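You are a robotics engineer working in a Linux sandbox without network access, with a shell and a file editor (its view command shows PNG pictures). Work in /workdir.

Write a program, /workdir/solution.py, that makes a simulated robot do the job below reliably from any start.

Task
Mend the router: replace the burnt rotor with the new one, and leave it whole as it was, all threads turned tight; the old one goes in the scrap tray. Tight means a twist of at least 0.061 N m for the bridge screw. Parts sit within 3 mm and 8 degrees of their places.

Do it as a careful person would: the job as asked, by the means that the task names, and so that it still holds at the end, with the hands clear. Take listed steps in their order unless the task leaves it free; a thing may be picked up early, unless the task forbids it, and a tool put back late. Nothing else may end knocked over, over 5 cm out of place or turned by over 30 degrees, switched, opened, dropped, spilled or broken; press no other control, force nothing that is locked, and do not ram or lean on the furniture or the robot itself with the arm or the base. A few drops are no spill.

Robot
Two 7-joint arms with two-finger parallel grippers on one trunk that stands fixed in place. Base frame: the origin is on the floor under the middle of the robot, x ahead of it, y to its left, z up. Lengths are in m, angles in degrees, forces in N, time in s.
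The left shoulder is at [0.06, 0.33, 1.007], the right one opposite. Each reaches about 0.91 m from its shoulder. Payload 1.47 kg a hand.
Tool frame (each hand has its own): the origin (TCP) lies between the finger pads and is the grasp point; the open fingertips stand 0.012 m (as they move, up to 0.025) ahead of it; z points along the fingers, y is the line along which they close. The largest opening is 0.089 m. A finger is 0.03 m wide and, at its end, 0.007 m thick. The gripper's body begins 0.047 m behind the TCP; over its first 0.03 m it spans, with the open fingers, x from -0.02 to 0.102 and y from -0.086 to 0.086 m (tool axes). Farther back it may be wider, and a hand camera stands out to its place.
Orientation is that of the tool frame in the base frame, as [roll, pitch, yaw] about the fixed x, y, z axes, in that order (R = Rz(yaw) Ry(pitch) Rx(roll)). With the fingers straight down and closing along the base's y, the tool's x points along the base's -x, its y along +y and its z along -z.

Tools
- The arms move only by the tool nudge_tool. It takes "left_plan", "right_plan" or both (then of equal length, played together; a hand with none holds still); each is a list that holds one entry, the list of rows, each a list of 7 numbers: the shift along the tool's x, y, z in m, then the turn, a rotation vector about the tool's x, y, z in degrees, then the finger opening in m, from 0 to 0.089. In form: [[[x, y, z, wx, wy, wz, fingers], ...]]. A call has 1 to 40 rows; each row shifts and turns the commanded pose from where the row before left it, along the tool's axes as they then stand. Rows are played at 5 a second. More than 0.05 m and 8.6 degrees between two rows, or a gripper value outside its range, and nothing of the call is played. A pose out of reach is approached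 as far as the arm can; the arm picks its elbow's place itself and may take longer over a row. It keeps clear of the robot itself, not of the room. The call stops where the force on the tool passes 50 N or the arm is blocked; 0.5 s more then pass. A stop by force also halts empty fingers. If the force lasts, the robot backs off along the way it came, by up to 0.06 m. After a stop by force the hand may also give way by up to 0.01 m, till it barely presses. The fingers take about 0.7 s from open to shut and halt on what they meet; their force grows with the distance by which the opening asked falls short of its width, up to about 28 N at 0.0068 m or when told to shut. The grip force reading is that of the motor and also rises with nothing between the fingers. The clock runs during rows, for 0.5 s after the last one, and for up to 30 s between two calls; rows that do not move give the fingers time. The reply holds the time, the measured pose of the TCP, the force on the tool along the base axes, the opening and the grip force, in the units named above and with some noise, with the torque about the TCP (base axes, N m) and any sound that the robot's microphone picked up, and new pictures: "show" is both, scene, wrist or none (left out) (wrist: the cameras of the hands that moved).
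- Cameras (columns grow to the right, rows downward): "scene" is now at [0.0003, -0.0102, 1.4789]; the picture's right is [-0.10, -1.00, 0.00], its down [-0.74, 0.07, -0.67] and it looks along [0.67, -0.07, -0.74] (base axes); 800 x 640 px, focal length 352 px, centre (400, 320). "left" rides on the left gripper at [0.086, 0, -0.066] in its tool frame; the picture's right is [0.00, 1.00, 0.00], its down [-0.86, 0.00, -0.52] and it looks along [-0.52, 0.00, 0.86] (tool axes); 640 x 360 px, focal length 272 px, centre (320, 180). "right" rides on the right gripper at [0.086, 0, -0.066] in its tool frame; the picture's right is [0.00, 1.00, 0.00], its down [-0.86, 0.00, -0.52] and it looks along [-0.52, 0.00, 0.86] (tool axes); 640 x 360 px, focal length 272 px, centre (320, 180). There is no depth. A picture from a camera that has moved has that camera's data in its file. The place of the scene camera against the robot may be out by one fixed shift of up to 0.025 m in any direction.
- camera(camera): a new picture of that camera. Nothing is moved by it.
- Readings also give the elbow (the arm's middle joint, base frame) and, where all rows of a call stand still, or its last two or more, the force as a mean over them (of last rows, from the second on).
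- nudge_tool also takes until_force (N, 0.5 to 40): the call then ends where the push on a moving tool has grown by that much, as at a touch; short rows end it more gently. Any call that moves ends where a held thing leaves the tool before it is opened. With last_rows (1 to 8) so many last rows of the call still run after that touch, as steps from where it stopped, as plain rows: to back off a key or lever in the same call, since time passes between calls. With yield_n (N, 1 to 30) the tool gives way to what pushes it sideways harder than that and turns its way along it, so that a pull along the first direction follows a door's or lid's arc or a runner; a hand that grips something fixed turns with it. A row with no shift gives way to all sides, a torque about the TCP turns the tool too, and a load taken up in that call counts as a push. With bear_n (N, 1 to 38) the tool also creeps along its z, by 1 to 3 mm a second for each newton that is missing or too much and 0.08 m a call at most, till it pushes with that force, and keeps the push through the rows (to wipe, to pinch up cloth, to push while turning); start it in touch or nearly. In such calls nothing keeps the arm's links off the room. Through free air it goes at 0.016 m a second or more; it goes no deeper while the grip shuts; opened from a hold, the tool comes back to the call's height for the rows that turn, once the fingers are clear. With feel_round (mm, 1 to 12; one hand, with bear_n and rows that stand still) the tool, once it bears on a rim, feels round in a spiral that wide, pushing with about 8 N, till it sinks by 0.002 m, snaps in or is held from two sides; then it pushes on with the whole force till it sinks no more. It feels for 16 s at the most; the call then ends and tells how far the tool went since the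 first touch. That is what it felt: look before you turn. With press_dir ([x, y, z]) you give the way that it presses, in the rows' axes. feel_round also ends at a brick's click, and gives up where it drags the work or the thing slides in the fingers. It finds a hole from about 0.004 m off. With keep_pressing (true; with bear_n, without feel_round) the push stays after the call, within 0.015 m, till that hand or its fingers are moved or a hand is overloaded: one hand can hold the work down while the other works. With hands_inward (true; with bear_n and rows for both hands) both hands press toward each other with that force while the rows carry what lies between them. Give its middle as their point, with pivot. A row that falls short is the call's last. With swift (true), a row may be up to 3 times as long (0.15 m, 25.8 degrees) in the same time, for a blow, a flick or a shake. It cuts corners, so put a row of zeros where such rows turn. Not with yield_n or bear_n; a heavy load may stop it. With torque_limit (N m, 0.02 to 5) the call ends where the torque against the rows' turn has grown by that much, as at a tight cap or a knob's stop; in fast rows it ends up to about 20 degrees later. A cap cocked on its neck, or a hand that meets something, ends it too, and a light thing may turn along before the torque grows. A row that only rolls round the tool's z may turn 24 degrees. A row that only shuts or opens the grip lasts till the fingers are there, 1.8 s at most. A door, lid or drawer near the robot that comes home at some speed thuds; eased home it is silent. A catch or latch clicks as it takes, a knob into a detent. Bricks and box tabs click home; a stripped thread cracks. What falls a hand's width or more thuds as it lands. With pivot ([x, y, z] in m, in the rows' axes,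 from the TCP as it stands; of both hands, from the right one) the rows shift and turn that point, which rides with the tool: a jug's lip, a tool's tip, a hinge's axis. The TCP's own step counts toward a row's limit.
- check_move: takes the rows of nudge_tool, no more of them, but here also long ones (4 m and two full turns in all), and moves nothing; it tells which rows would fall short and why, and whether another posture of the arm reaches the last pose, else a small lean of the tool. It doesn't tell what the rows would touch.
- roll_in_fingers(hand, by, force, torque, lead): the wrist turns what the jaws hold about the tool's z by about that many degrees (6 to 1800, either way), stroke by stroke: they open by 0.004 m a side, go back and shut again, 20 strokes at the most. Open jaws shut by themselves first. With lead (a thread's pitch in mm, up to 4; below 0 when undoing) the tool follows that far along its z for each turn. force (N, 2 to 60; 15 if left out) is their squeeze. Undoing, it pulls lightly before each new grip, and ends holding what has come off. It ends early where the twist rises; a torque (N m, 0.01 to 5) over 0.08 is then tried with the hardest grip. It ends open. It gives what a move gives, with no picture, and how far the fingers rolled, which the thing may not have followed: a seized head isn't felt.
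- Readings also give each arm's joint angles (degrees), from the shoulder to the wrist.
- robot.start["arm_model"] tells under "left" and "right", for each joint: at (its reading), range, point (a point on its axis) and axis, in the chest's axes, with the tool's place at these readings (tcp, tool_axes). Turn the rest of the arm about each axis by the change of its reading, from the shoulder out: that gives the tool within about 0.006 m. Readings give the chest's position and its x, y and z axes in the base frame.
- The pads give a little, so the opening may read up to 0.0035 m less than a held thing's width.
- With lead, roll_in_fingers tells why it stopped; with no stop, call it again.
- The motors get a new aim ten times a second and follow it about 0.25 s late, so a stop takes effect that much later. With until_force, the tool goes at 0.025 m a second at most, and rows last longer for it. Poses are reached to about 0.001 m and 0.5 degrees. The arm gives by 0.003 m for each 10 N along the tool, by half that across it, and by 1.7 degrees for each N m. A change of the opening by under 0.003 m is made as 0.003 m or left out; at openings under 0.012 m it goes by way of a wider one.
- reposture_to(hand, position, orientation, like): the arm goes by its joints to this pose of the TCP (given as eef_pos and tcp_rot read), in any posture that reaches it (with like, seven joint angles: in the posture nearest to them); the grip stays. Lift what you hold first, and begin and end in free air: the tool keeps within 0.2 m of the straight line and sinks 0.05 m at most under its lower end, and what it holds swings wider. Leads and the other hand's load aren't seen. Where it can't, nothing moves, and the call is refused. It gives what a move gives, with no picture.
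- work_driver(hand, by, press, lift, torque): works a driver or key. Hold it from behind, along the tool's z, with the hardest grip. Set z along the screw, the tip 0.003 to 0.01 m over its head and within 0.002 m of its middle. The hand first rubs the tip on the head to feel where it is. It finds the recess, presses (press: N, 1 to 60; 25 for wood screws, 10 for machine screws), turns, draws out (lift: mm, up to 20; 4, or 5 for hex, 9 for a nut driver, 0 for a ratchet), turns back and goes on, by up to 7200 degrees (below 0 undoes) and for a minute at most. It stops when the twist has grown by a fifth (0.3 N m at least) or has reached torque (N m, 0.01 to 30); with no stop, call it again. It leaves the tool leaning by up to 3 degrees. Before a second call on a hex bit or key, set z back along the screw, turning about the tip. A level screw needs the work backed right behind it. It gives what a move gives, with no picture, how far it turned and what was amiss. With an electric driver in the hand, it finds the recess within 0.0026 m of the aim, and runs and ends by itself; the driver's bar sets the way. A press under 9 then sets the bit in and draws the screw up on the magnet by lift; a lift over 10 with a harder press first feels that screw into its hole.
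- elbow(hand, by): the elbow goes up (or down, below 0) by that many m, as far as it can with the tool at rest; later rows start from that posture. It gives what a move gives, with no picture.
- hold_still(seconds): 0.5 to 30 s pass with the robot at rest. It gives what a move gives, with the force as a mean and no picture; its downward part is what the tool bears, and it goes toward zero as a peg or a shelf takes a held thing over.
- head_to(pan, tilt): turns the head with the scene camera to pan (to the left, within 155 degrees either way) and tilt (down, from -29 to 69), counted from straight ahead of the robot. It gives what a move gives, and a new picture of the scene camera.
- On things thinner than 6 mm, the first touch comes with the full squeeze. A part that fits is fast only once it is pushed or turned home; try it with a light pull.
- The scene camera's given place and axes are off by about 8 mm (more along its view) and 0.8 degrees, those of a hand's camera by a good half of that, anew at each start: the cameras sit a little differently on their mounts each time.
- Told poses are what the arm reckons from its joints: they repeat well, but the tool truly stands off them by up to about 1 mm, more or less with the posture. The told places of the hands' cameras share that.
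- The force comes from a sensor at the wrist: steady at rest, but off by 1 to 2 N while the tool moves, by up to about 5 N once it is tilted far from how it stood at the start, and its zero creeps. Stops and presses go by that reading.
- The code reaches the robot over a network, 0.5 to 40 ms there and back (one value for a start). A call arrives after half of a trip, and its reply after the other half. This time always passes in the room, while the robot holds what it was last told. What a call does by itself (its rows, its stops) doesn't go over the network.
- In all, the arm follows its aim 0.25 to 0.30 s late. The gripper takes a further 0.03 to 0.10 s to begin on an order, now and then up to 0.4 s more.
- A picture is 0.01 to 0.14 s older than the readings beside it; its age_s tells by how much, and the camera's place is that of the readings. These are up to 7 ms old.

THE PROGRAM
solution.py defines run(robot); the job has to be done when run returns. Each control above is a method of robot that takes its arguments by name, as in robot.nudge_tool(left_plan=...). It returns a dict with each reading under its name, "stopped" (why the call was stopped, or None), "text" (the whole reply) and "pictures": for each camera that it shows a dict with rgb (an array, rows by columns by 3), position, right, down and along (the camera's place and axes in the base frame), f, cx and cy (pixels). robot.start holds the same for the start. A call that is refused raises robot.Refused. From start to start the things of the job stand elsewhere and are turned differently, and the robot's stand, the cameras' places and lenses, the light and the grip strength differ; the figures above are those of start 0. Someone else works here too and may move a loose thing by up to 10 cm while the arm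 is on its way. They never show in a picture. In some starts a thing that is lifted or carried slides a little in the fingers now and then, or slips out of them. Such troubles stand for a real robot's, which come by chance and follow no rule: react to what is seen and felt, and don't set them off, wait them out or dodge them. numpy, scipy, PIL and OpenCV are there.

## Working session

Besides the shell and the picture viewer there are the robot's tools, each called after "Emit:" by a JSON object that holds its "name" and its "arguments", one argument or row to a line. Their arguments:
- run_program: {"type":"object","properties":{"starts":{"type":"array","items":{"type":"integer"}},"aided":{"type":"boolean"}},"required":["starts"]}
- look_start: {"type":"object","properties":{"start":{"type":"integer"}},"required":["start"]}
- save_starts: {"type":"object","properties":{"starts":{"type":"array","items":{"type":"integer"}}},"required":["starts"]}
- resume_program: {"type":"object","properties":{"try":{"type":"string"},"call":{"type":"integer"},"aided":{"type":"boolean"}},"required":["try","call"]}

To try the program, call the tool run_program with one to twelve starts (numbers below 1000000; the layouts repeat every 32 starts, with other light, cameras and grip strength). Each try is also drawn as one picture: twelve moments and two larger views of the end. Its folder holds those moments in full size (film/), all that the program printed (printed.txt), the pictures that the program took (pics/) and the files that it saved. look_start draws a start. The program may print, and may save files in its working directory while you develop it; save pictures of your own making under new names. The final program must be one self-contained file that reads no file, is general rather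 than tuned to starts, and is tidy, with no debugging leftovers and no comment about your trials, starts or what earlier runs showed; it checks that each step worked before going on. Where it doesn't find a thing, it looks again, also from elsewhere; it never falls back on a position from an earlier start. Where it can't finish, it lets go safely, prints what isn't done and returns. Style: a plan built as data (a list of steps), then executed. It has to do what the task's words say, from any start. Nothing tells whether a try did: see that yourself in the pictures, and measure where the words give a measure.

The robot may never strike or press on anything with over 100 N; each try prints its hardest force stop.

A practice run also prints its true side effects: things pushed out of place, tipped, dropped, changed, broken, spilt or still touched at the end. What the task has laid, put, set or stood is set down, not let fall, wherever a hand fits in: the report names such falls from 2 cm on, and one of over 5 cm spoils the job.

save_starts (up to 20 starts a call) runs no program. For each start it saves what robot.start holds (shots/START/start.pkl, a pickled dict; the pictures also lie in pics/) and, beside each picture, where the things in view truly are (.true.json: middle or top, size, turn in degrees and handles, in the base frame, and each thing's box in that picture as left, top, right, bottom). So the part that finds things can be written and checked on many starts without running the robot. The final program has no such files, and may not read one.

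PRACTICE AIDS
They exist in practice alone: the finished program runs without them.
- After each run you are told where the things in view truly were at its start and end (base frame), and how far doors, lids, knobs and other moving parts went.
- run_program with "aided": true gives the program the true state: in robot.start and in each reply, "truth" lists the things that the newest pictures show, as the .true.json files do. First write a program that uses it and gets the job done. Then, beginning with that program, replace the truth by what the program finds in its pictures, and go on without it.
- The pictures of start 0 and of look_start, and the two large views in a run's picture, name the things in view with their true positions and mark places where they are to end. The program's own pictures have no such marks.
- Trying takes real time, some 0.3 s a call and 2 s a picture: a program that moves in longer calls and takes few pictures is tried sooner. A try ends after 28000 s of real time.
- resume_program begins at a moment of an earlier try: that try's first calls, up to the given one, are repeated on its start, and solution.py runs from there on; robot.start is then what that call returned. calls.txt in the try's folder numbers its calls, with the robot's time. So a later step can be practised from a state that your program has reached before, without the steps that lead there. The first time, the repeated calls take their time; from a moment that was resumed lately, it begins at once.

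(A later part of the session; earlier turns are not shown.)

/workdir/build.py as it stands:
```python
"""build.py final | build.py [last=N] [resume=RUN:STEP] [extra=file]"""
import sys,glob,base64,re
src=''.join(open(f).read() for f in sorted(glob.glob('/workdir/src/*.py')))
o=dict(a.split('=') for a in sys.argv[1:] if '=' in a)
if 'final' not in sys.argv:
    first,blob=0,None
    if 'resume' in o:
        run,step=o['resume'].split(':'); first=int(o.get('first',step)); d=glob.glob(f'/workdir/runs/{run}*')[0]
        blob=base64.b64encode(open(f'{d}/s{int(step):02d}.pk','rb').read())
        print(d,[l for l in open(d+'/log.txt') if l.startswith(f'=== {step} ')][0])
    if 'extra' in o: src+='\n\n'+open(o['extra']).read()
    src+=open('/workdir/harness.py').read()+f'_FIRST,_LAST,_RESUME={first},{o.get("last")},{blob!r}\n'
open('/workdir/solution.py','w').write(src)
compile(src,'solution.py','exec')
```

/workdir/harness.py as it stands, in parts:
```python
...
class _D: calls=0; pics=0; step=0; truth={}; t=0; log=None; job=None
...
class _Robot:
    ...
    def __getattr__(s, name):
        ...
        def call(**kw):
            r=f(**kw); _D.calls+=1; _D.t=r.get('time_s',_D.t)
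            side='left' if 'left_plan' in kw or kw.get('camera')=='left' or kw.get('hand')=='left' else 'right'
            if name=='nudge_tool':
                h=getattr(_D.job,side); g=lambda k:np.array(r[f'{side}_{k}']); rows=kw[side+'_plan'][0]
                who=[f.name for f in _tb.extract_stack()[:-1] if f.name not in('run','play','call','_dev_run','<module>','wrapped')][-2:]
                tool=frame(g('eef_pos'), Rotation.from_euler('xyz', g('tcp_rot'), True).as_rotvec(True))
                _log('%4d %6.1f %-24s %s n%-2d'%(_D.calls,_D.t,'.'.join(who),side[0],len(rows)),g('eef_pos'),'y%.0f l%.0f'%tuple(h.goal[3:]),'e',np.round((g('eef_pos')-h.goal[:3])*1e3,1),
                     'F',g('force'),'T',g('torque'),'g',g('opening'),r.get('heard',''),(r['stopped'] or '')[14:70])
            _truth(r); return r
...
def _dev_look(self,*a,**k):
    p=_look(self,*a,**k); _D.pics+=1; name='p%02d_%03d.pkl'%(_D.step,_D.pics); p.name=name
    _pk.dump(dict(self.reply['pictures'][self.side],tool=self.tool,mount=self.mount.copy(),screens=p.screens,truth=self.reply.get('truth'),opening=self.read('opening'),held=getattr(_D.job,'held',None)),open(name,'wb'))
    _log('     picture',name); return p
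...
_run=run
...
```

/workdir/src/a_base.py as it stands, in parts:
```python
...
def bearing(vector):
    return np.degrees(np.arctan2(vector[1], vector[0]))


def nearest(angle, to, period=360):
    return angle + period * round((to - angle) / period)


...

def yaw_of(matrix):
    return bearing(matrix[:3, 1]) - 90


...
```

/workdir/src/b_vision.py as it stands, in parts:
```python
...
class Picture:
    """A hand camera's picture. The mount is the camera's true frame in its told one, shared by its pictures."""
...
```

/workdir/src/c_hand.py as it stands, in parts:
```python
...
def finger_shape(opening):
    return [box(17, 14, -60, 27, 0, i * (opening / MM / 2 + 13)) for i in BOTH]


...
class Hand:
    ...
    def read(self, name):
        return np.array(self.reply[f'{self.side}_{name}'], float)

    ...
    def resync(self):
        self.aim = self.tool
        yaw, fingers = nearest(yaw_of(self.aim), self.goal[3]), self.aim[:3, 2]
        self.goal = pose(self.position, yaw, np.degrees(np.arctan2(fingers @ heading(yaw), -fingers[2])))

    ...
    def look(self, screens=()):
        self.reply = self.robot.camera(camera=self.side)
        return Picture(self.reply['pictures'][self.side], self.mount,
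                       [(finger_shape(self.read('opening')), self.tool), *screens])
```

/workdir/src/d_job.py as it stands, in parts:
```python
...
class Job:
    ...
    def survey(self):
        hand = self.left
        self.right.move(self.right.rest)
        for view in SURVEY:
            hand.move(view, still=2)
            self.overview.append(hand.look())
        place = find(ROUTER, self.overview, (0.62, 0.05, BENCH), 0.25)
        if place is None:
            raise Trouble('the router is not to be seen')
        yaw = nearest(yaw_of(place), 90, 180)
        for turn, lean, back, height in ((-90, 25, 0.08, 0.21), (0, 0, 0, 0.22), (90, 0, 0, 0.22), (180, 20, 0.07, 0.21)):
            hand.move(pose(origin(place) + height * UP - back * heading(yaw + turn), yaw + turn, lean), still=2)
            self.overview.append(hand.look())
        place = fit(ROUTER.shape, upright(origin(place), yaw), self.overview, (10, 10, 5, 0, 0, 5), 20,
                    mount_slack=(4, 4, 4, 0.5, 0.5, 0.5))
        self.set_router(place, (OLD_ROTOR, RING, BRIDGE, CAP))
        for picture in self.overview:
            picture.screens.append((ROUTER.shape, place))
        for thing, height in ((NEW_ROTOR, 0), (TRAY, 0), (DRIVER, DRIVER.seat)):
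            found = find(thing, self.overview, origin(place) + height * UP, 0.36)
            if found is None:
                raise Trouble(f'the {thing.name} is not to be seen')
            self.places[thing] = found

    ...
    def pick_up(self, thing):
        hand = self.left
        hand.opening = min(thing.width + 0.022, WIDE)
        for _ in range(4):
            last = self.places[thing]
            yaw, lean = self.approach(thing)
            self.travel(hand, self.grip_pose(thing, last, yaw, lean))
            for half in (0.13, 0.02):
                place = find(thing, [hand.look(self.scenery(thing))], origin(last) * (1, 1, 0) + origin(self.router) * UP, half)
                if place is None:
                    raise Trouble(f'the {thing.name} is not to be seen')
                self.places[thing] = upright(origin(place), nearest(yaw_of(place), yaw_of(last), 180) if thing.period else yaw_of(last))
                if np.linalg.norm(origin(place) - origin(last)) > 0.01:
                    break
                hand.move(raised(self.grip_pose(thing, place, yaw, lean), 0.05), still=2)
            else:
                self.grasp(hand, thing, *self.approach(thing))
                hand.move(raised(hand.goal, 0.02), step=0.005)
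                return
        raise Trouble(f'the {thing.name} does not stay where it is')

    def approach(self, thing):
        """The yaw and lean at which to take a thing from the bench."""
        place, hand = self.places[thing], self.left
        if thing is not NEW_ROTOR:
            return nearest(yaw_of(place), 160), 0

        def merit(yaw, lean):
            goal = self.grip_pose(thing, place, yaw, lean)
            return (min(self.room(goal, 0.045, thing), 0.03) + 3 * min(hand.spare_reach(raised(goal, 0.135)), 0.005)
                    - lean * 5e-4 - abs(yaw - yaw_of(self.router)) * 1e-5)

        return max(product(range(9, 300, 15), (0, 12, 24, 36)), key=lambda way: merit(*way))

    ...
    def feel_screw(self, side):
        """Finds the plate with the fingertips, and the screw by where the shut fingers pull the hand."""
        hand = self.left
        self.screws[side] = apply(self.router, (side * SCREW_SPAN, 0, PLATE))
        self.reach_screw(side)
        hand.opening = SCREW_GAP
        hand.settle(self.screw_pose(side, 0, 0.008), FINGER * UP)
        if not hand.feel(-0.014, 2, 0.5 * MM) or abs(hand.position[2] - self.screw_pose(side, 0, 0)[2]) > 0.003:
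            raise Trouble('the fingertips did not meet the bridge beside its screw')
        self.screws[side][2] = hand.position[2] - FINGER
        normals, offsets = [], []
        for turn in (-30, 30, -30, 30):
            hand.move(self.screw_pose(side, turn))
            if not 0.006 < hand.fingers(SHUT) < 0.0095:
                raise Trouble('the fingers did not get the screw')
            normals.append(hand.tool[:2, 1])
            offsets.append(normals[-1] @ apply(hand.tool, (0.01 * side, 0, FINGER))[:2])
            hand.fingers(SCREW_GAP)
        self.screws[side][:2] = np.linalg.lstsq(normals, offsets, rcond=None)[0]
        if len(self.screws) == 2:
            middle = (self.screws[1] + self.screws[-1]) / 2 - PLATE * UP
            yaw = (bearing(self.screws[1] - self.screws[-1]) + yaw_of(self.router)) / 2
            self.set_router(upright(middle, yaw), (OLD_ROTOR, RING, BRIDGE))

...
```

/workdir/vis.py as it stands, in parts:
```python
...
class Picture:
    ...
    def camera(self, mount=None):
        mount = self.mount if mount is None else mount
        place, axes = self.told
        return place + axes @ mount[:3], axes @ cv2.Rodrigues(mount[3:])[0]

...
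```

Emit:
{"name": "run_program", "arguments": {
  "starts": [8,2,21,3],
  "aided": true
}}

```text
start 8: the program crashed; ended at 4 s after 3 calls; force stops 0; side effects: none; picture: runs/022_start8/film.png
truly, at the start (base frame, m): new rotor middle [0.658, 0.302, 0.8], turned 69.0 degrees; router cap middle [0.549, 0.094, 0.856], turned -81.0 degrees; scrap tray inside top [0.499, -0.195, 0.744], turned -76.0 degrees; hex screwdriver middle [0.632, -0.116, 0.808], turned -81.0 degrees; scrap tray middle [0.499, -0.195, 0.754], turned -76.0 degrees
truly, at the end (base frame, m): new rotor middle [0.658, 0.302, 0.8], turned 69.0 degrees; router cap middle [0.549, 0.094, 0.856], turned -81.0 degrees; scrap tray inside top [0.499, -0.195, 0.744], turned -76.0 degrees
!!! step 0 find the router and the things round it t 4.2 KeyError('left_opening')
Traceback (most recent call last):
  File "solution.py", line 969, in run
    _run(_Robot(robot))
    ~~~~^^^^^^^^^^^^^^^
  File "solution.py", line 876, in run
    step(job, *arguments)
    ~~~~^^^^^^^^^^^^^^^^^
  File "solution.py", line 956, in wrapped
    try: return step(job,*a)
                ~~~~^^^^^^^^
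  File "solution.py", line 580, in survey
    self.overview.append(hand.look())
                         ~~~~~~~~~^^
  File "solution.py", line 914, in _dev_look
    p=_look(self,*a,**k); _D.pics+=1; name='p%02d_%03d.pkl'%(_D.step,_D.pics); p.name=name
  File "solution.py", line 505, in look
    [(finger_shape(self.read('opening')), self.tool), *screens])
                   ~~~~~~~~~^^^^^^^^^^^
  File "solution.py", line 427, in read
    return np.array(self.reply[f'{self.side}_{name}'], float)
                    ~~~~~~~~~~^^^^^^^^^^^^^^^^^^^^^^^
KeyError: 'left_opening'

start 2: the program crashed; ended at 4 s after 3 calls; force stops 0; side effects: none; picture: runs/022_start2/film.png
truly, at the start (base frame, m): new rotor middle [0.758, 0.012, 0.8], turned -115.0 degrees; router cap middle [0.649, 0.044, 0.856], turned -81.0 degrees; scrap tray inside top [0.586, -0.231, 0.744], turned -47.0 degrees; scrap tray middle [0.586, -0.231, 0.754], turned -47.0 degrees
truly, at the end (base frame, m): new rotor middle [0.758, 0.012, 0.8], turned -115.0 degrees; router cap middle [0.649, 0.044, 0.856], turned -81.0 degrees; scrap tray inside top [0.586, -0.231, 0.744], turned -47.0 degrees
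!!! step 0 find the router and the things round it t 4.3 KeyError('left_opening')
Traceback (most recent call last):
  File "solution.py", line 969, in run
    _run(_Robot(robot))
    ~~~~^^^^^^^^^^^^^^^
  File "solution.py", line 876, in run
    step(job, *arguments)
    ~~~~^^^^^^^^^^^^^^^^^
  File "solution.py", line 956, in wrapped
    try: return step(job,*a)
                ~~~~^^^^^^^^
  File "solution.py", line 580, in survey
    self.overview.append(hand.look())
                         ~~~~~~~~~^^
  File "solution.py", line 914, in _dev_look
    p=_look(self,*a,**k); _D.pics+=1; name='p%02d_%03d.pkl'%(_D.step,_D.pics); p.name=name
  File "solution.py", line 505, in look
    [(finger_shape(self.read('opening')), self.tool), *screens])
                   ~~~~~~~~~^^^^^^^^^^^
  File "solution.py", line 427, in read
    return np.array(self.reply[f'{self.side}_{name}'], float)
                    ~~~~~~~~~~^^^^^^^^^^^^^^^^^^^^^^^
KeyError: 'left_opening'

start 21: the program crashed; ended at 4 s after 3 calls; force stops 0; side effects: none; picture: runs/022_start21/film.png
truly, at the start (base frame, m): new rotor middle [0.509, -0.047, 0.8], turned 51.0 degrees; router cap middle [0.549, 0.044, 0.856], turned -81.0 degrees; scrap tray inside top [0.478, -0.267, 0.744], turned -95.0 degrees; scrap tray middle [0.478, -0.267, 0.754], turned -95.0 degrees; hex screwdriver middle [0.632, -0.166, 0.808], turned -81.0 degrees
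truly, at the end (base frame, m): new rotor middle [0.509, -0.047, 0.8], turned 51.0 degrees; router cap middle [0.549, 0.044, 0.856], turned -81.0 degrees; scrap tray inside top [0.478, -0.267, 0.744], turned -95.0 degrees; scrap tray middle [0.478, -0.267, 0.754], turned -95.0 degrees
!!! step 0 find the router and the things round it t 3.8 KeyError('left_opening')
Traceback (most recent call last):
  File "solution.py", line 969, in run
    _run(_Robot(robot))
    ~~~~^^^^^^^^^^^^^^^
  File "solution.py", line 876, in run
    step(job, *arguments)
    ~~~~^^^^^^^^^^^^^^^^^
  File "solution.py", line 956, in wrapped
    try: return step(job,*a)
                ~~~~^^^^^^^^
  File "solution.py", line 580, in survey
    self.overview.append(hand.look())
                         ~~~~~~~~~^^
  File "solution.py", line 914, in _dev_look
    p=_look(self,*a,**k); _D.pics+=1; name='p%02d_%03d.pkl'%(_D.step,_D.pics); p.name=name
  File "solution.py", line 505, in look
    [(finger_shape(self.read('opening')), self.tool), *screens])
                   ~~~~~~~~~^^^^^^^^^^^
  File "solution.py", line 427, in read
    return np.array(self.reply[f'{self.side}_{name}'], float)
                    ~~~~~~~~~~^^^^^^^^^^^^^^^^^^^^^^^
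KeyError: 'left_opening'

start 3: the program crashed; ended at 5 s after 3 calls; force stops 0; side effects: none; picture: runs/022_start3/film.png
truly, at the start (base frame, m): new rotor middle [0.762, 0.309, 0.8], turned -72.0 degrees; router cap middle [0.699, 0.144, 0.856], turned -81.0 degrees; scrap tray inside top [0.576, -0.153, 0.744], turned -77.0 degrees
truly, at the end (base frame, m): new rotor middle [0.762, 0.309, 0.8], turned -72.0 degrees; router cap middle [0.699, 0.144, 0.856], turned -81.0 degrees; scrap tray inside top [0.576, -0.153, 0.744], turned -77.0 degrees; large carton middle [0.161, -0.714, 0.768], turned -81.0 degrees
!!! step 0 find the router and the things round it t 4.6 KeyError('left_opening')
Traceback (most recent call last):
  File "solution.py", line 969, in run
    _run(_Robot(robot))
    ~~~~^^^^^^^^^^^^^^^
  File "solution.py", line 876, in run
    step(job, *arguments)
    ~~~~^^^^^^^^^^^^^^^^^
  File "solution.py", line 956, in wrapped
    try: return step(job,*a)
                ~~~~^^^^^^^^
  File "solution.py", line 580, in survey
    self.overview.append(hand.look())
                         ~~~~~~~~~^^
  File "solution.py", line 914, in _dev_look
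    p=_look(self,*a,**k); _D.pics+=1; name='p%02d_%03d.pkl'%(_D.step,_D.pics); p.name=name
  File "solution.py", line 505, in look
    [(finger_shape(self.read('opening')), self.tool), *screens])
                   ~~~~~~~~~^^^^^^^^^^^
  File "solution.py", line 427, in read
    return np.array(self.reply[f'{self.side}_{name}'], float)
                    ~~~~~~~~~~^^^^^^^^^^^^^^^^^^^^^^^
KeyError: 'left_opening'
```

```bash
cd /workdir && python - <<'E'
s=open('src/c_hand.py').read()
s=s.replace("""        self.reply = self.robot.camera(camera=self.side)
        return Picture(self.reply['pictures'][self.side], self.mount,
                       [(finger_shape(self.read('opening')), self.tool), *screens])
""","""        shot = self.robot.camera(camera=self.side)['pictures'][self.side]
        return Picture(shot, self.mount, [(finger_shape(self.read('opening')), self.tool), *screens])
""")
open('src/c_hand.py','w').write(s)
s=open('harness.py').read()
s=s.replace("dict(self.reply['pictures'][self.side],","dict(_D.reply['pictures'][self.side],").replace("truth=self.reply.get('truth')","truth=_D.reply.get('truth')").replace("r=f(**kw); _D.calls+=1;","r=_D.reply=f(**kw); _D.calls+=1;")
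s=s.replace("    _run(_Robot(robot))\n","    try: _run(_Robot(robot))\n    except Exception: print('CRASH',_tb.format_exc()[-400:])\n")
open('harness.py','w').write(s)
E
python build.py; wc -l src/*
```

```text
  181 src/a_base.py
  203 src/b_vision.py
  122 src/c_hand.py
  372 src/d_job.py
  878 total
```

Emit:
{"name": "run_program", "arguments": {
  "starts": [8,2,21,3],
  "aided": true
}}

```text
start 8: the program ran to its end; ended at 37 s after 15 calls; force stops 0; side effects: none; picture: runs/023_start8/film.png
truly, at the start (base frame, m): new rotor middle [0.658, 0.302, 0.8], turned 69.0 degrees; router cap middle [0.549, 0.094, 0.856], turned -81.0 degrees; scrap tray inside top [0.499, -0.195, 0.744], turned -76.0 degrees; hex screwdriver middle [0.632, -0.116, 0.808], turned -81.0 degrees; scrap tray middle [0.499, -0.195, 0.754], turned -76.0 degrees
truly, at the end (base frame, m): new rotor middle [0.658, 0.302, 0.8], turned 69.0 degrees; router cap middle [0.549, 0.094, 0.856], turned -81.0 degrees; scrap tray inside top [0.499, -0.195, 0.744], turned -76.0 degrees; hex screwdriver middle [0.632, -0.116, 0.808], turned -81.0 degrees; leaflet middle [0.855, 0.006, 0.873], turned -96.0 degrees; scrap tray middle [0.499, -0.195, 0.754], turned -76.0 degrees
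!!! step 1 pull the cap off t 37.0 Trouble('the left hand fell short of its goal')
Could not pull the cap off: the left hand fell short of its goal.
end: t 37.0 calls 15 pictures 6

start 2: the program ran to its end; ended at 35 s after 15 calls; force stops 0; side effects: none; picture: runs/023_start2/film.png
truly, at the start (base frame, m): new rotor middle [0.758, 0.012, 0.8], turned -115.0 degrees; router cap middle [0.649, 0.044, 0.856], turned -81.0 degrees; scrap tray inside top [0.586, -0.231, 0.744], turned -47.0 degrees; scrap tray middle [0.586, -0.231, 0.754], turned -47.0 degrees
truly, at the end (base frame, m): new rotor middle [0.758, 0.012, 0.8], turned -115.0 degrees; router cap middle [0.649, 0.044, 0.856], turned -81.0 degrees; scrap tray inside top [0.586, -0.231, 0.744], turned -47.0 degrees; hex screwdriver middle [0.732, -0.166, 0.808], turned -81.0 degrees; leaflet middle [0.949, 0.01, 0.873], turned -82.0 degrees; scrap tray middle [0.586, -0.231, 0.754], turned -47.0 degrees
!!! step 1 pull the cap off t 35.2 Trouble('the left hand fell short of its goal')
Could not pull the cap off: the left hand fell short of its goal.
end: t 35.2 calls 15 pictures 6

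start 21: the program ran to its end; ended at 35 s after 15 calls; force stops 0; side effects: none; picture: runs/023_start21/film.png
truly, at the start (base frame, m): new rotor middle [0.509, -0.047, 0.8], turned 51.0 degrees; router cap middle [0.549, 0.044, 0.856], turned -81.0 degrees; scrap tray inside top [0.478, -0.267, 0.744], turned -95.0 degrees; scrap tray middle [0.478, -0.267, 0.754], turned -95.0 degrees; hex screwdriver middle [0.632, -0.166, 0.808], turned -81.0 degrees
truly, at the end (base frame, m): new rotor middle [0.509, -0.047, 0.8], turned 51.0 degrees; router cap middle [0.549, 0.044, 0.856], turned -81.0 degrees; scrap tray inside top [0.478, -0.267, 0.744], turned -95.0 degrees; hex screwdriver middle [0.632, -0.166, 0.808], turned -81.0 degrees; leaflet middle [0.861, 0.03, 0.873], turned -80.0 degrees; scrap tray middle [0.478, -0.267, 0.754], turned -95.0 degrees
!!! step 1 pull the cap off t 35.0 Trouble('the left hand fell short of its goal')
Could not pull the cap off: the left hand fell short of its goal.
end: t 35.0 calls 15 pictures 6

start 3: the program ran to its end; ended at 30 s after 15 calls; force stops 0; side effects: none; picture: runs/023_start3/film.png
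truly, at the start (base frame, m): new rotor middle [0.762, 0.309, 0.8], turned -72.0 degrees; router cap middle [0.699, 0.144, 0.856], turned -81.0 degrees; scrap tray inside top [0.576, -0.153, 0.744], turned -77.0 degrees
truly, at the end (base frame, m): new rotor middle [0.762, 0.309, 0.8], turned -72.0 degrees; router cap middle [0.699, 0.144, 0.856], turned -81.0 degrees; scrap tray inside top [0.576, -0.153, 0.744], turned -77.0 degrees; hex screwdriver middle [0.782, -0.066, 0.808], turned -81.0 degrees; leaflet middle [1.055, 0.124, 0.873], turned -64.0 degrees; large carton middle [0.161, -0.714, 0.768], turned -81.0 degrees; scrap tray middle [0.576, -0.153, 0.754], turned -77.0 degrees
!!! step 1 pull the cap off t 30.1 Trouble('the left hand fell short of its goal')
Could not pull the cap off: the left hand fell short of its goal.
end: t 30.1 calls 15 pictures 6
```

```bash
cd /workdir && cut -c1-220 runs/023_start8/log.txt; grep find runs/023*/log.txt; wc -l src/*; sed -n 1,30p src/c_hand.py
```

```text
        T new rotor [(0.658, 0.302, 0.8, 69.0, 0)]
        T router cap [(0.549, 0.094, 0.856, -81.0, 0)]
        T hex screwdriver [(0.632, -0.116, 0.808, -81.0, 0)]
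        T scrap tray [(0.499, -0.195, 0.754, -76.0, 0)]
=== 0 find the router and the things round it (call 0, t 0)
   1    2.6 survey.move              r n10 [ 0.2994 -0.4602  1.0794] y0 l0 e [-0.6 -0.2 -0.6] F [-0.2  0.5  0.2] T [-0.06 -0.01  0.  ] g 0.0889  
   2    4.2 survey.move              l n5  [0.4201 0.2199 1.0795] y9 l15 e [ 0.1 -0.1 -0.5] F [-0.1 -0.6  0.3] T [ 0.1  -0.01  0.01] g 0.0889  
     picture p00_001.pkl
   4    6.8 survey.move              l n10 [ 0.4196 -0.0802  1.0802] y9 l15 e [-0.4 -0.2  0.2] F [-0.2 -0.5  0.1] T [ 0.08 -0.03  0.  ] g 0.0889  
     picture p00_002.pkl
     find router ('[549.04 94.96 740.00 | 0.00 0.00 99.27]', 'support 0.57') 0.5s
   6    9.6 survey.move              l n8  [0.4699 0.0824 0.9501] y9 l25 e [-0.2  0.3  0.1] F [-0.1 -0.8  0.1] T [ 0.12 -0.02  0.03] g 0.0889  
     picture p00_003.pkl
   8   13.0 survey.move              l n14 [0.5488 0.0949 0.9596] y99 l0 e [-0.2 -0.1 -0.4] F [ 0.1 -0.1 -0.1] T [0.03 0.01 0.  ] g 0.0889  
     picture p00_004.pkl
  10   16.4 survey.move              l n14 [0.5491 0.0948 0.9605] y189 l0 e [ 0.1 -0.2  0.5] F [-0.1 -0.2  0. ] T [ 0.04 -0.02 -0.02] g 0.0889  
     picture p00_005.pkl
  12   19.8 survey.move              l n14 [0.5381 0.164  0.9496] y279 l20 e [ 0.3 -0.1 -0.4] F [-0.5  0.1 -0.2] T [ 0.   -0.06  0.02] g 0.0889  
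     picture p00_006.pkl
     find new rotor ('[657.79 300.24 742.17 | 0.00 0.00 -1.30]', 'support 0.51') 2.0s
     find scrap tray ('[498.19 -195.92 742.17 | 0.00 0.00 103.92]', 'support 0.82') 1.4s
     find driver ('[630.91 -116.85 756.17 | 0.00 0.00 0.07]', 'support 0.43') 1.4s
=== 1 pull the cap off (call 13, t 20)
  14   35.4 travel.move              l n40 [0.5444 0.1241 0.9643] y-261 l0 e [-4.1 30.9  0.5] F [-0.2 -0.4  0.4] T [ 0.07 -0.03 -0.01] g 0.084  
  15   37.0 travel.move              l n31 [0.545  0.1184 0.9638] y-261 l0 e [-3.5 25.2  0. ] F [ 0.1 -0.2 -0.2] T [0.05 0.01 0.  ] g 0.084  
!!! Traceback (most recent call last):
  File "solution.py", line 955, in wrapped
    try: return step(job,*a)
                ~~~~^^^^^^^^
  File "solution.py", line 647, in take_out
    self.travel(hand, self.grip_pose(thing, self.seat(thing), yaw))
    ~~~~~~~~~~~^^^^^^^^^^^^^^^^^^^^^^^^^^^^^^^^^^^^^^^^^^^^^^^^^^^^
  File "solution.py", line 572, in travel
    hand.move(*ends[int(hand.goal[2] > ends[0][2]):], still=2)
    ~~~~~~~~~^^^^^^^^^^^^^^^^^^^^^^^^^^^^^^^^^^^^^^^^^^^^^^^^^
  File "solution.py", line 478, in move
    raise Trouble(f'the {self.side} hand fell short of its goal')
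<run_path>.Trouble: the left hand fell short of its goal

runs/023_start2/log.txt:=== 0 find the router and the things round it (call 0, t 0)
runs/023_start2/log.txt:     find router ('[652.11 39.19 740.00 | 0.00 0.00 99.07]', 'support 0.59') 0.5s
runs/023_start2/log.txt:     find new rotor ('[757.76 12.24 741.54 | 0.00 0.00 1.69]', 'support 0.58') 1.9s
runs/023_start2/log.txt:     find scrap tray ('[585.94 -231.69 741.54 | 0.00 0.00 132.76]', 'support 0.89') 1.3s
runs/023_start2/log.txt:     find driver ('[731.22 -165.93 755.54 | 0.00 0.00 -1.97]', 'support 0.47') 1.3s
runs/023_start21/log.txt:=== 0 find the router and the things round it (call 0, t 0)
runs/023_start21/log.txt:     find router ('[554.41 41.70 740.00 | 0.00 0.00 97.79]', 'support 0.55') 0.5s
runs/023_start21/log.txt:     find new rotor ('[508.93 -47.83 741.36 | 0.00 0.00 -0.09]', 'support 0.59') 2.3s
runs/023_start21/log.txt:     find scrap tray ('[478.14 -267.60 741.36 | 0.00 0.00 85.04]', 'support 0.84') 1.2s
runs/023_start21/log.txt:     find driver ('[631.02 -166.61 755.36 | 0.00 0.00 -2.70]', 'support 0.48') 1.2s
runs/023_start3/log.txt:=== 0 find the router and the things round it (call 0, t 0)
runs/023_start3/log.txt:     find router ('[708.68 148.74 740.00 | 0.00 0.00 98.80]', 'support 0.56') 0.5s
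runs/023_start3/log.txt:     find new rotor ('[762.41 308.92 739.07 | 0.00 0.00 4.77]', 'support 0.55') 2.0s
runs/023_start3/log.txt:     find scrap tray ('[574.53 -150.09 739.07 | 0.00 0.00 102.86]', 'support 0.86') 1.4s
runs/023_start3/log.txt:     find driver ('[781.41 -66.96 753.07 | 0.00 0.00 -1.73]', 'support 0.45') 1.4s
runs/023_start8/log.txt:=== 0 find the router and the things round it (call 0, t 0)
runs/023_start8/log.txt:     find router ('[549.04 94.96 740.00 | 0.00 0.00 99.27]', 'support 0.57') 0.5s
runs/023_start8/log.txt:     find new rotor ('[657.79 300.24 742.17 | 0.00 0.00 -1.30]', 'support 0.51') 2.0s
runs/023_start8/log.txt:     find scrap tray ('[498.19 -195.92 742.17 | 0.00 0.00 103.92]', 'support 0.82') 1.4s
runs/023_start8/log.txt:     find driver ('[630.91 -116.85 756.17 | 0.00 0.00 0.07]', 'support 0.43') 1.4s
  181 src/a_base.py
  203 src/b_vision.py
  122 src/c_hand.py
  372 src/d_job.py
  878 total
# ---------------------------------------------------------------- moving

WIDE, SHUT = 0.089, 0.0
TCP = np.zeros(3)


def finger_shape(opening):
    return [box(17, 14, -60, 27, 0, i * (opening / MM / 2 + 13)) for i in BOTH]


def hand_balls(opening):
    """Balls (x, y, z, radius; mm, tool frame) that cover the fingers, the gripper, its camera and the wrist."""
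    half = opening / MM / 2
    return np.array([(x, i * (half + out), z, 9) for i in BOTH for x in (-7, 7) for z, out in ((17, 2), (0, 4))]
                    + [(0, i * (half + 14), -24, 18) for i in BOTH] + [(0, y, -56, 22) for y in range(-64, 65, 32)]
                    + [(x, 0, -68, 25) for x in (45, 80)] + [(0, 0, z, 55) for z in range(-260, -120, 40)])


def distance(shape, points):
    """How far the points are from a shape, in its frame."""
    gaps = []
    for corner, x, y, half_x, half_y, bottom, top in shape:
        beyond = np.maximum(np.abs(points[:, :2] - (x, y)) - (half_x - corner, half_y - corner), 0)
        aside = np.maximum(np.linalg.norm(beyond, axis=1) - corner, 0)
        gaps.append(np.hypot(aside, points[:, 2] - np.clip(points[:, 2], bottom, top)))
    return np.min(gaps, 0)


class Hand:
    """One arm. Rows count from the pose last commanded, so it keeps that pose: as goal and as the frame aim."""
```

```bash
cd /workdir && python - <<'E'
s=open('src/a_base.py').read()
s=s.replace("""def yaw_of(matrix):
    return bearing(matrix[:3, 1]) - 90
""","""def yaw_of(matrix, near=160, period=360):
    return nearest(bearing(matrix[:3, 1]) - 90, near, period)
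""")
open('src/a_base.py','w').write(s)
s=open('src/c_hand.py').read()
s=s.replace("nearest(yaw_of(self.aim), self.goal[3])","yaw_of(self.aim, self.goal[3])")
open('src/c_hand.py','w').write(s)
s=open('src/d_job.py').read()
s=s.replace("nearest(yaw_of(place), 90, 180)","yaw_of(place, 90, 180)").replace("nearest(yaw_of(place), yaw_of(last), 180)","yaw_of(place, yaw_of(last), 180)").replace("nearest(yaw_of(place), 160)","yaw_of(place)")
s=s.replace("0, 0)[2]) > 0.003","0, 0)[2]) > 0.0035")
open('src/d_job.py','w').write(s)
E
python build.py
```

```text
(no output)
```

Emit:
{"name": "run_program", "arguments": {
  "starts": [8,2,21,3],
  "aided": true
}}

```text
start 8: the program ran to its end; ended at 598 s after 308 calls; force stops 0; side effects: rt armature is still touched; picture: runs/024_start8/film.png
truly, at the start (base frame, m): new rotor middle [0.658, 0.302, 0.8], turned 69.0 degrees; router cap middle [0.549, 0.094, 0.856], turned -81.0 degrees; scrap tray inside top [0.499, -0.195, 0.744], turned -76.0 degrees; hex screwdriver middle [0.632, -0.116, 0.808], turned -81.0 degrees; scrap tray middle [0.499, -0.195, 0.754], turned -76.0 degrees
truly, at the end (base frame, m): new rotor middle [0.553, 0.094, 0.849], turned 67.0 degrees; brush ring middle [0.361, 0.065, 0.751], turned -81.0 degrees; bearing bridge middle [0.465, 0.257, 0.751], turned -81.0 degrees; bridge screw middle [0.467, 0.234, 0.75], turned 153.0 degrees; router cap middle [0.412, 0.16, 0.778], turned -81.0 degrees; burnt rotor middle [0.487, -0.134, 0.771], turned -45.0 degrees; scrap tray inside top [0.498, -0.193, 0.744], turned -76.0 degrees; hex screwdriver middle [0.632, -0.116, 0.808], turned -81.0 degrees; leaflet middle [0.855, 0.006, 0.873], turned -96.0 degrees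; scrap tray middle [0.498, -0.193, 0.754], turned -76.0 degrees
  miss [ 0.2 -0.3  1.5]
  miss [-0.5 -0.4  1.7]
  miss [-0.4  0.4  1.7]
  miss [1.  0.1 1.7]
  miss [-0.8  0.1  4.4]
  miss [0.6 0.5 1.8]
  miss [-0.5  0.1  5. ]
  miss [ 0.9 -0.6  6.3]
  miss [ 0.2 -0.2  8.8]
  miss [ 0.4  0.1 11.9]
  miss [ 0.3  0.2 14.7]
  miss [ 1.1  0.3 17.7]
  miss [ 2.   0.5 20. ]
  miss [ 2.4  0.7 22.7]
  miss [ 3.6  1.3 25.5]
  miss [ 4.3  1.5 28.1]
  miss [ 5.   1.8 31.1]
  miss [ 5.7  2.  34.3]
  miss [ 6.   2.5 37.2]
  miss [ 6.   2.6 40.4]
!!! step 14 put the new rotor in t 597.8 Trouble('the left hand fell short of its goal')
Could not put the new rotor in: the left hand fell short of its goal.
end: t 597.8 calls 308 pictures 21

start 2: the program ran to its end; ended at 424 s after 150 calls; force stops 0; side effects: none; picture: runs/024_start2/film.png
truly, at the start (base frame, m): new rotor middle [0.758, 0.012, 0.8], turned -115.0 degrees; router cap middle [0.649, 0.044, 0.856], turned -81.0 degrees; scrap tray inside top [0.586, -0.231, 0.744], turned -47.0 degrees; scrap tray middle [0.586, -0.231, 0.754], turned -47.0 degrees
truly, at the end (base frame, m): new rotor middle [0.758, 0.012, 0.8], turned -115.0 degrees; brush ring middle [0.565, 0.22, 0.751], turned -81.0 degrees; bearing bridge middle [0.501, 0.015, 0.751], turned -81.0 degrees; bridge screw middle [0.498, 0.038, 0.751], turned 163.0 degrees; bridge screw middle [0.505, -0.008, 0.751], turned 154.0 degrees; router cap middle [0.505, 0.123, 0.778], turned -81.0 degrees; burnt rotor middle [0.555, -0.188, 0.77], turned 0.0 degrees; scrap tray inside top [0.584, -0.23, 0.744], turned -47.0 degrees; hex screwdriver middle [0.732, -0.166, 0.808], turned -81.0 degrees; scrap tray middle [0.584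, -0.23, 0.754], turned -47.0 degrees; leaflet middle [0.949, 0.01, 0.873], turned -82.0 degrees
!!! step 13 pick up the new rotor t 424.0 Trouble('the left hand fell short of its goal')
Could not pick up the new rotor: the left hand fell short of its goal.
end: t 424.0 calls 150 pictures 18

start 21: the program ran to its end; ended at 532 s after 226 calls; force stops 0; side effects: none; picture: runs/024_start21/film.png
truly, at the start (base frame, m): new rotor middle [0.509, -0.047, 0.8], turned 51.0 degrees; router cap middle [0.549, 0.044, 0.856], turned -81.0 degrees; scrap tray inside top [0.478, -0.267, 0.744], turned -95.0 degrees; scrap tray middle [0.478, -0.267, 0.754], turned -95.0 degrees; hex screwdriver middle [0.632, -0.166, 0.808], turned -81.0 degrees
truly, at the end (base frame, m): new rotor middle [0.548, 0.044, 0.81], turned 51.0 degrees; brush ring middle [0.549, 0.043, 0.835], turned -80.0 degrees; bearing bridge middle [0.474, 0.209, 0.751], turned -80.0 degrees; bridge screw middle [0.472, 0.231, 0.75], turned 136.0 degrees; bridge screw middle [0.481, 0.186, 0.749], turned 107.0 degrees; router cap middle [0.409, 0.115, 0.778], turned -81.0 degrees; burnt rotor middle [0.474, -0.264, 0.762], turned -160.0 degrees; scrap tray inside top [0.473, -0.267, 0.744], turned -93.0 degrees; hex screwdriver middle [0.632, -0.166, 0.808], turned -81.0 degrees; leaflet middle [0.861, 0.03, 0.873], turned -80.0 degrees; scrap tray middle [0.473, -0.267, 0.754], turned -93.0 degrees
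!!! step 18 put the bridge on t 532.1 Dropped('stopped in row 6 (left hand): the held thing left the tool; the commanded pose is now the measured one')
Could not put the bridge on: stopped in row 6 (left hand): the held thing left the tool; the commanded pose is now the measured one.
end: t 532.1 calls 226 pictures 28

start 3: the program ran to its end; ended at 29 s after 14 calls; force stops 0; side effects: none; picture: runs/024_start3/film.png
truly, at the start (base frame, m): new rotor middle [0.762, 0.309, 0.8], turned -72.0 degrees; router cap middle [0.699, 0.144, 0.856], turned -81.0 degrees; scrap tray inside top [0.576, -0.153, 0.744], turned -77.0 degrees
truly, at the end (base frame, m): new rotor middle [0.762, 0.309, 0.8], turned -72.0 degrees; router cap middle [0.699, 0.144, 0.856], turned -81.0 degrees; scrap tray inside top [0.576, -0.153, 0.744], turned -77.0 degrees; hex screwdriver middle [0.782, -0.066, 0.808], turned -81.0 degrees; leaflet middle [1.055, 0.124, 0.873], turned -64.0 degrees; scrap tray middle [0.576, -0.153, 0.754], turned -77.0 degrees; large carton middle [0.161, -0.714, 0.768], turned -81.0 degrees
!!! step 1 pull the cap off t 28.9 Trouble('the left hand fell short of its goal')
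Could not pull the cap off: the left hand fell short of its goal.
end: t 28.9 calls 14 pictures 6
```

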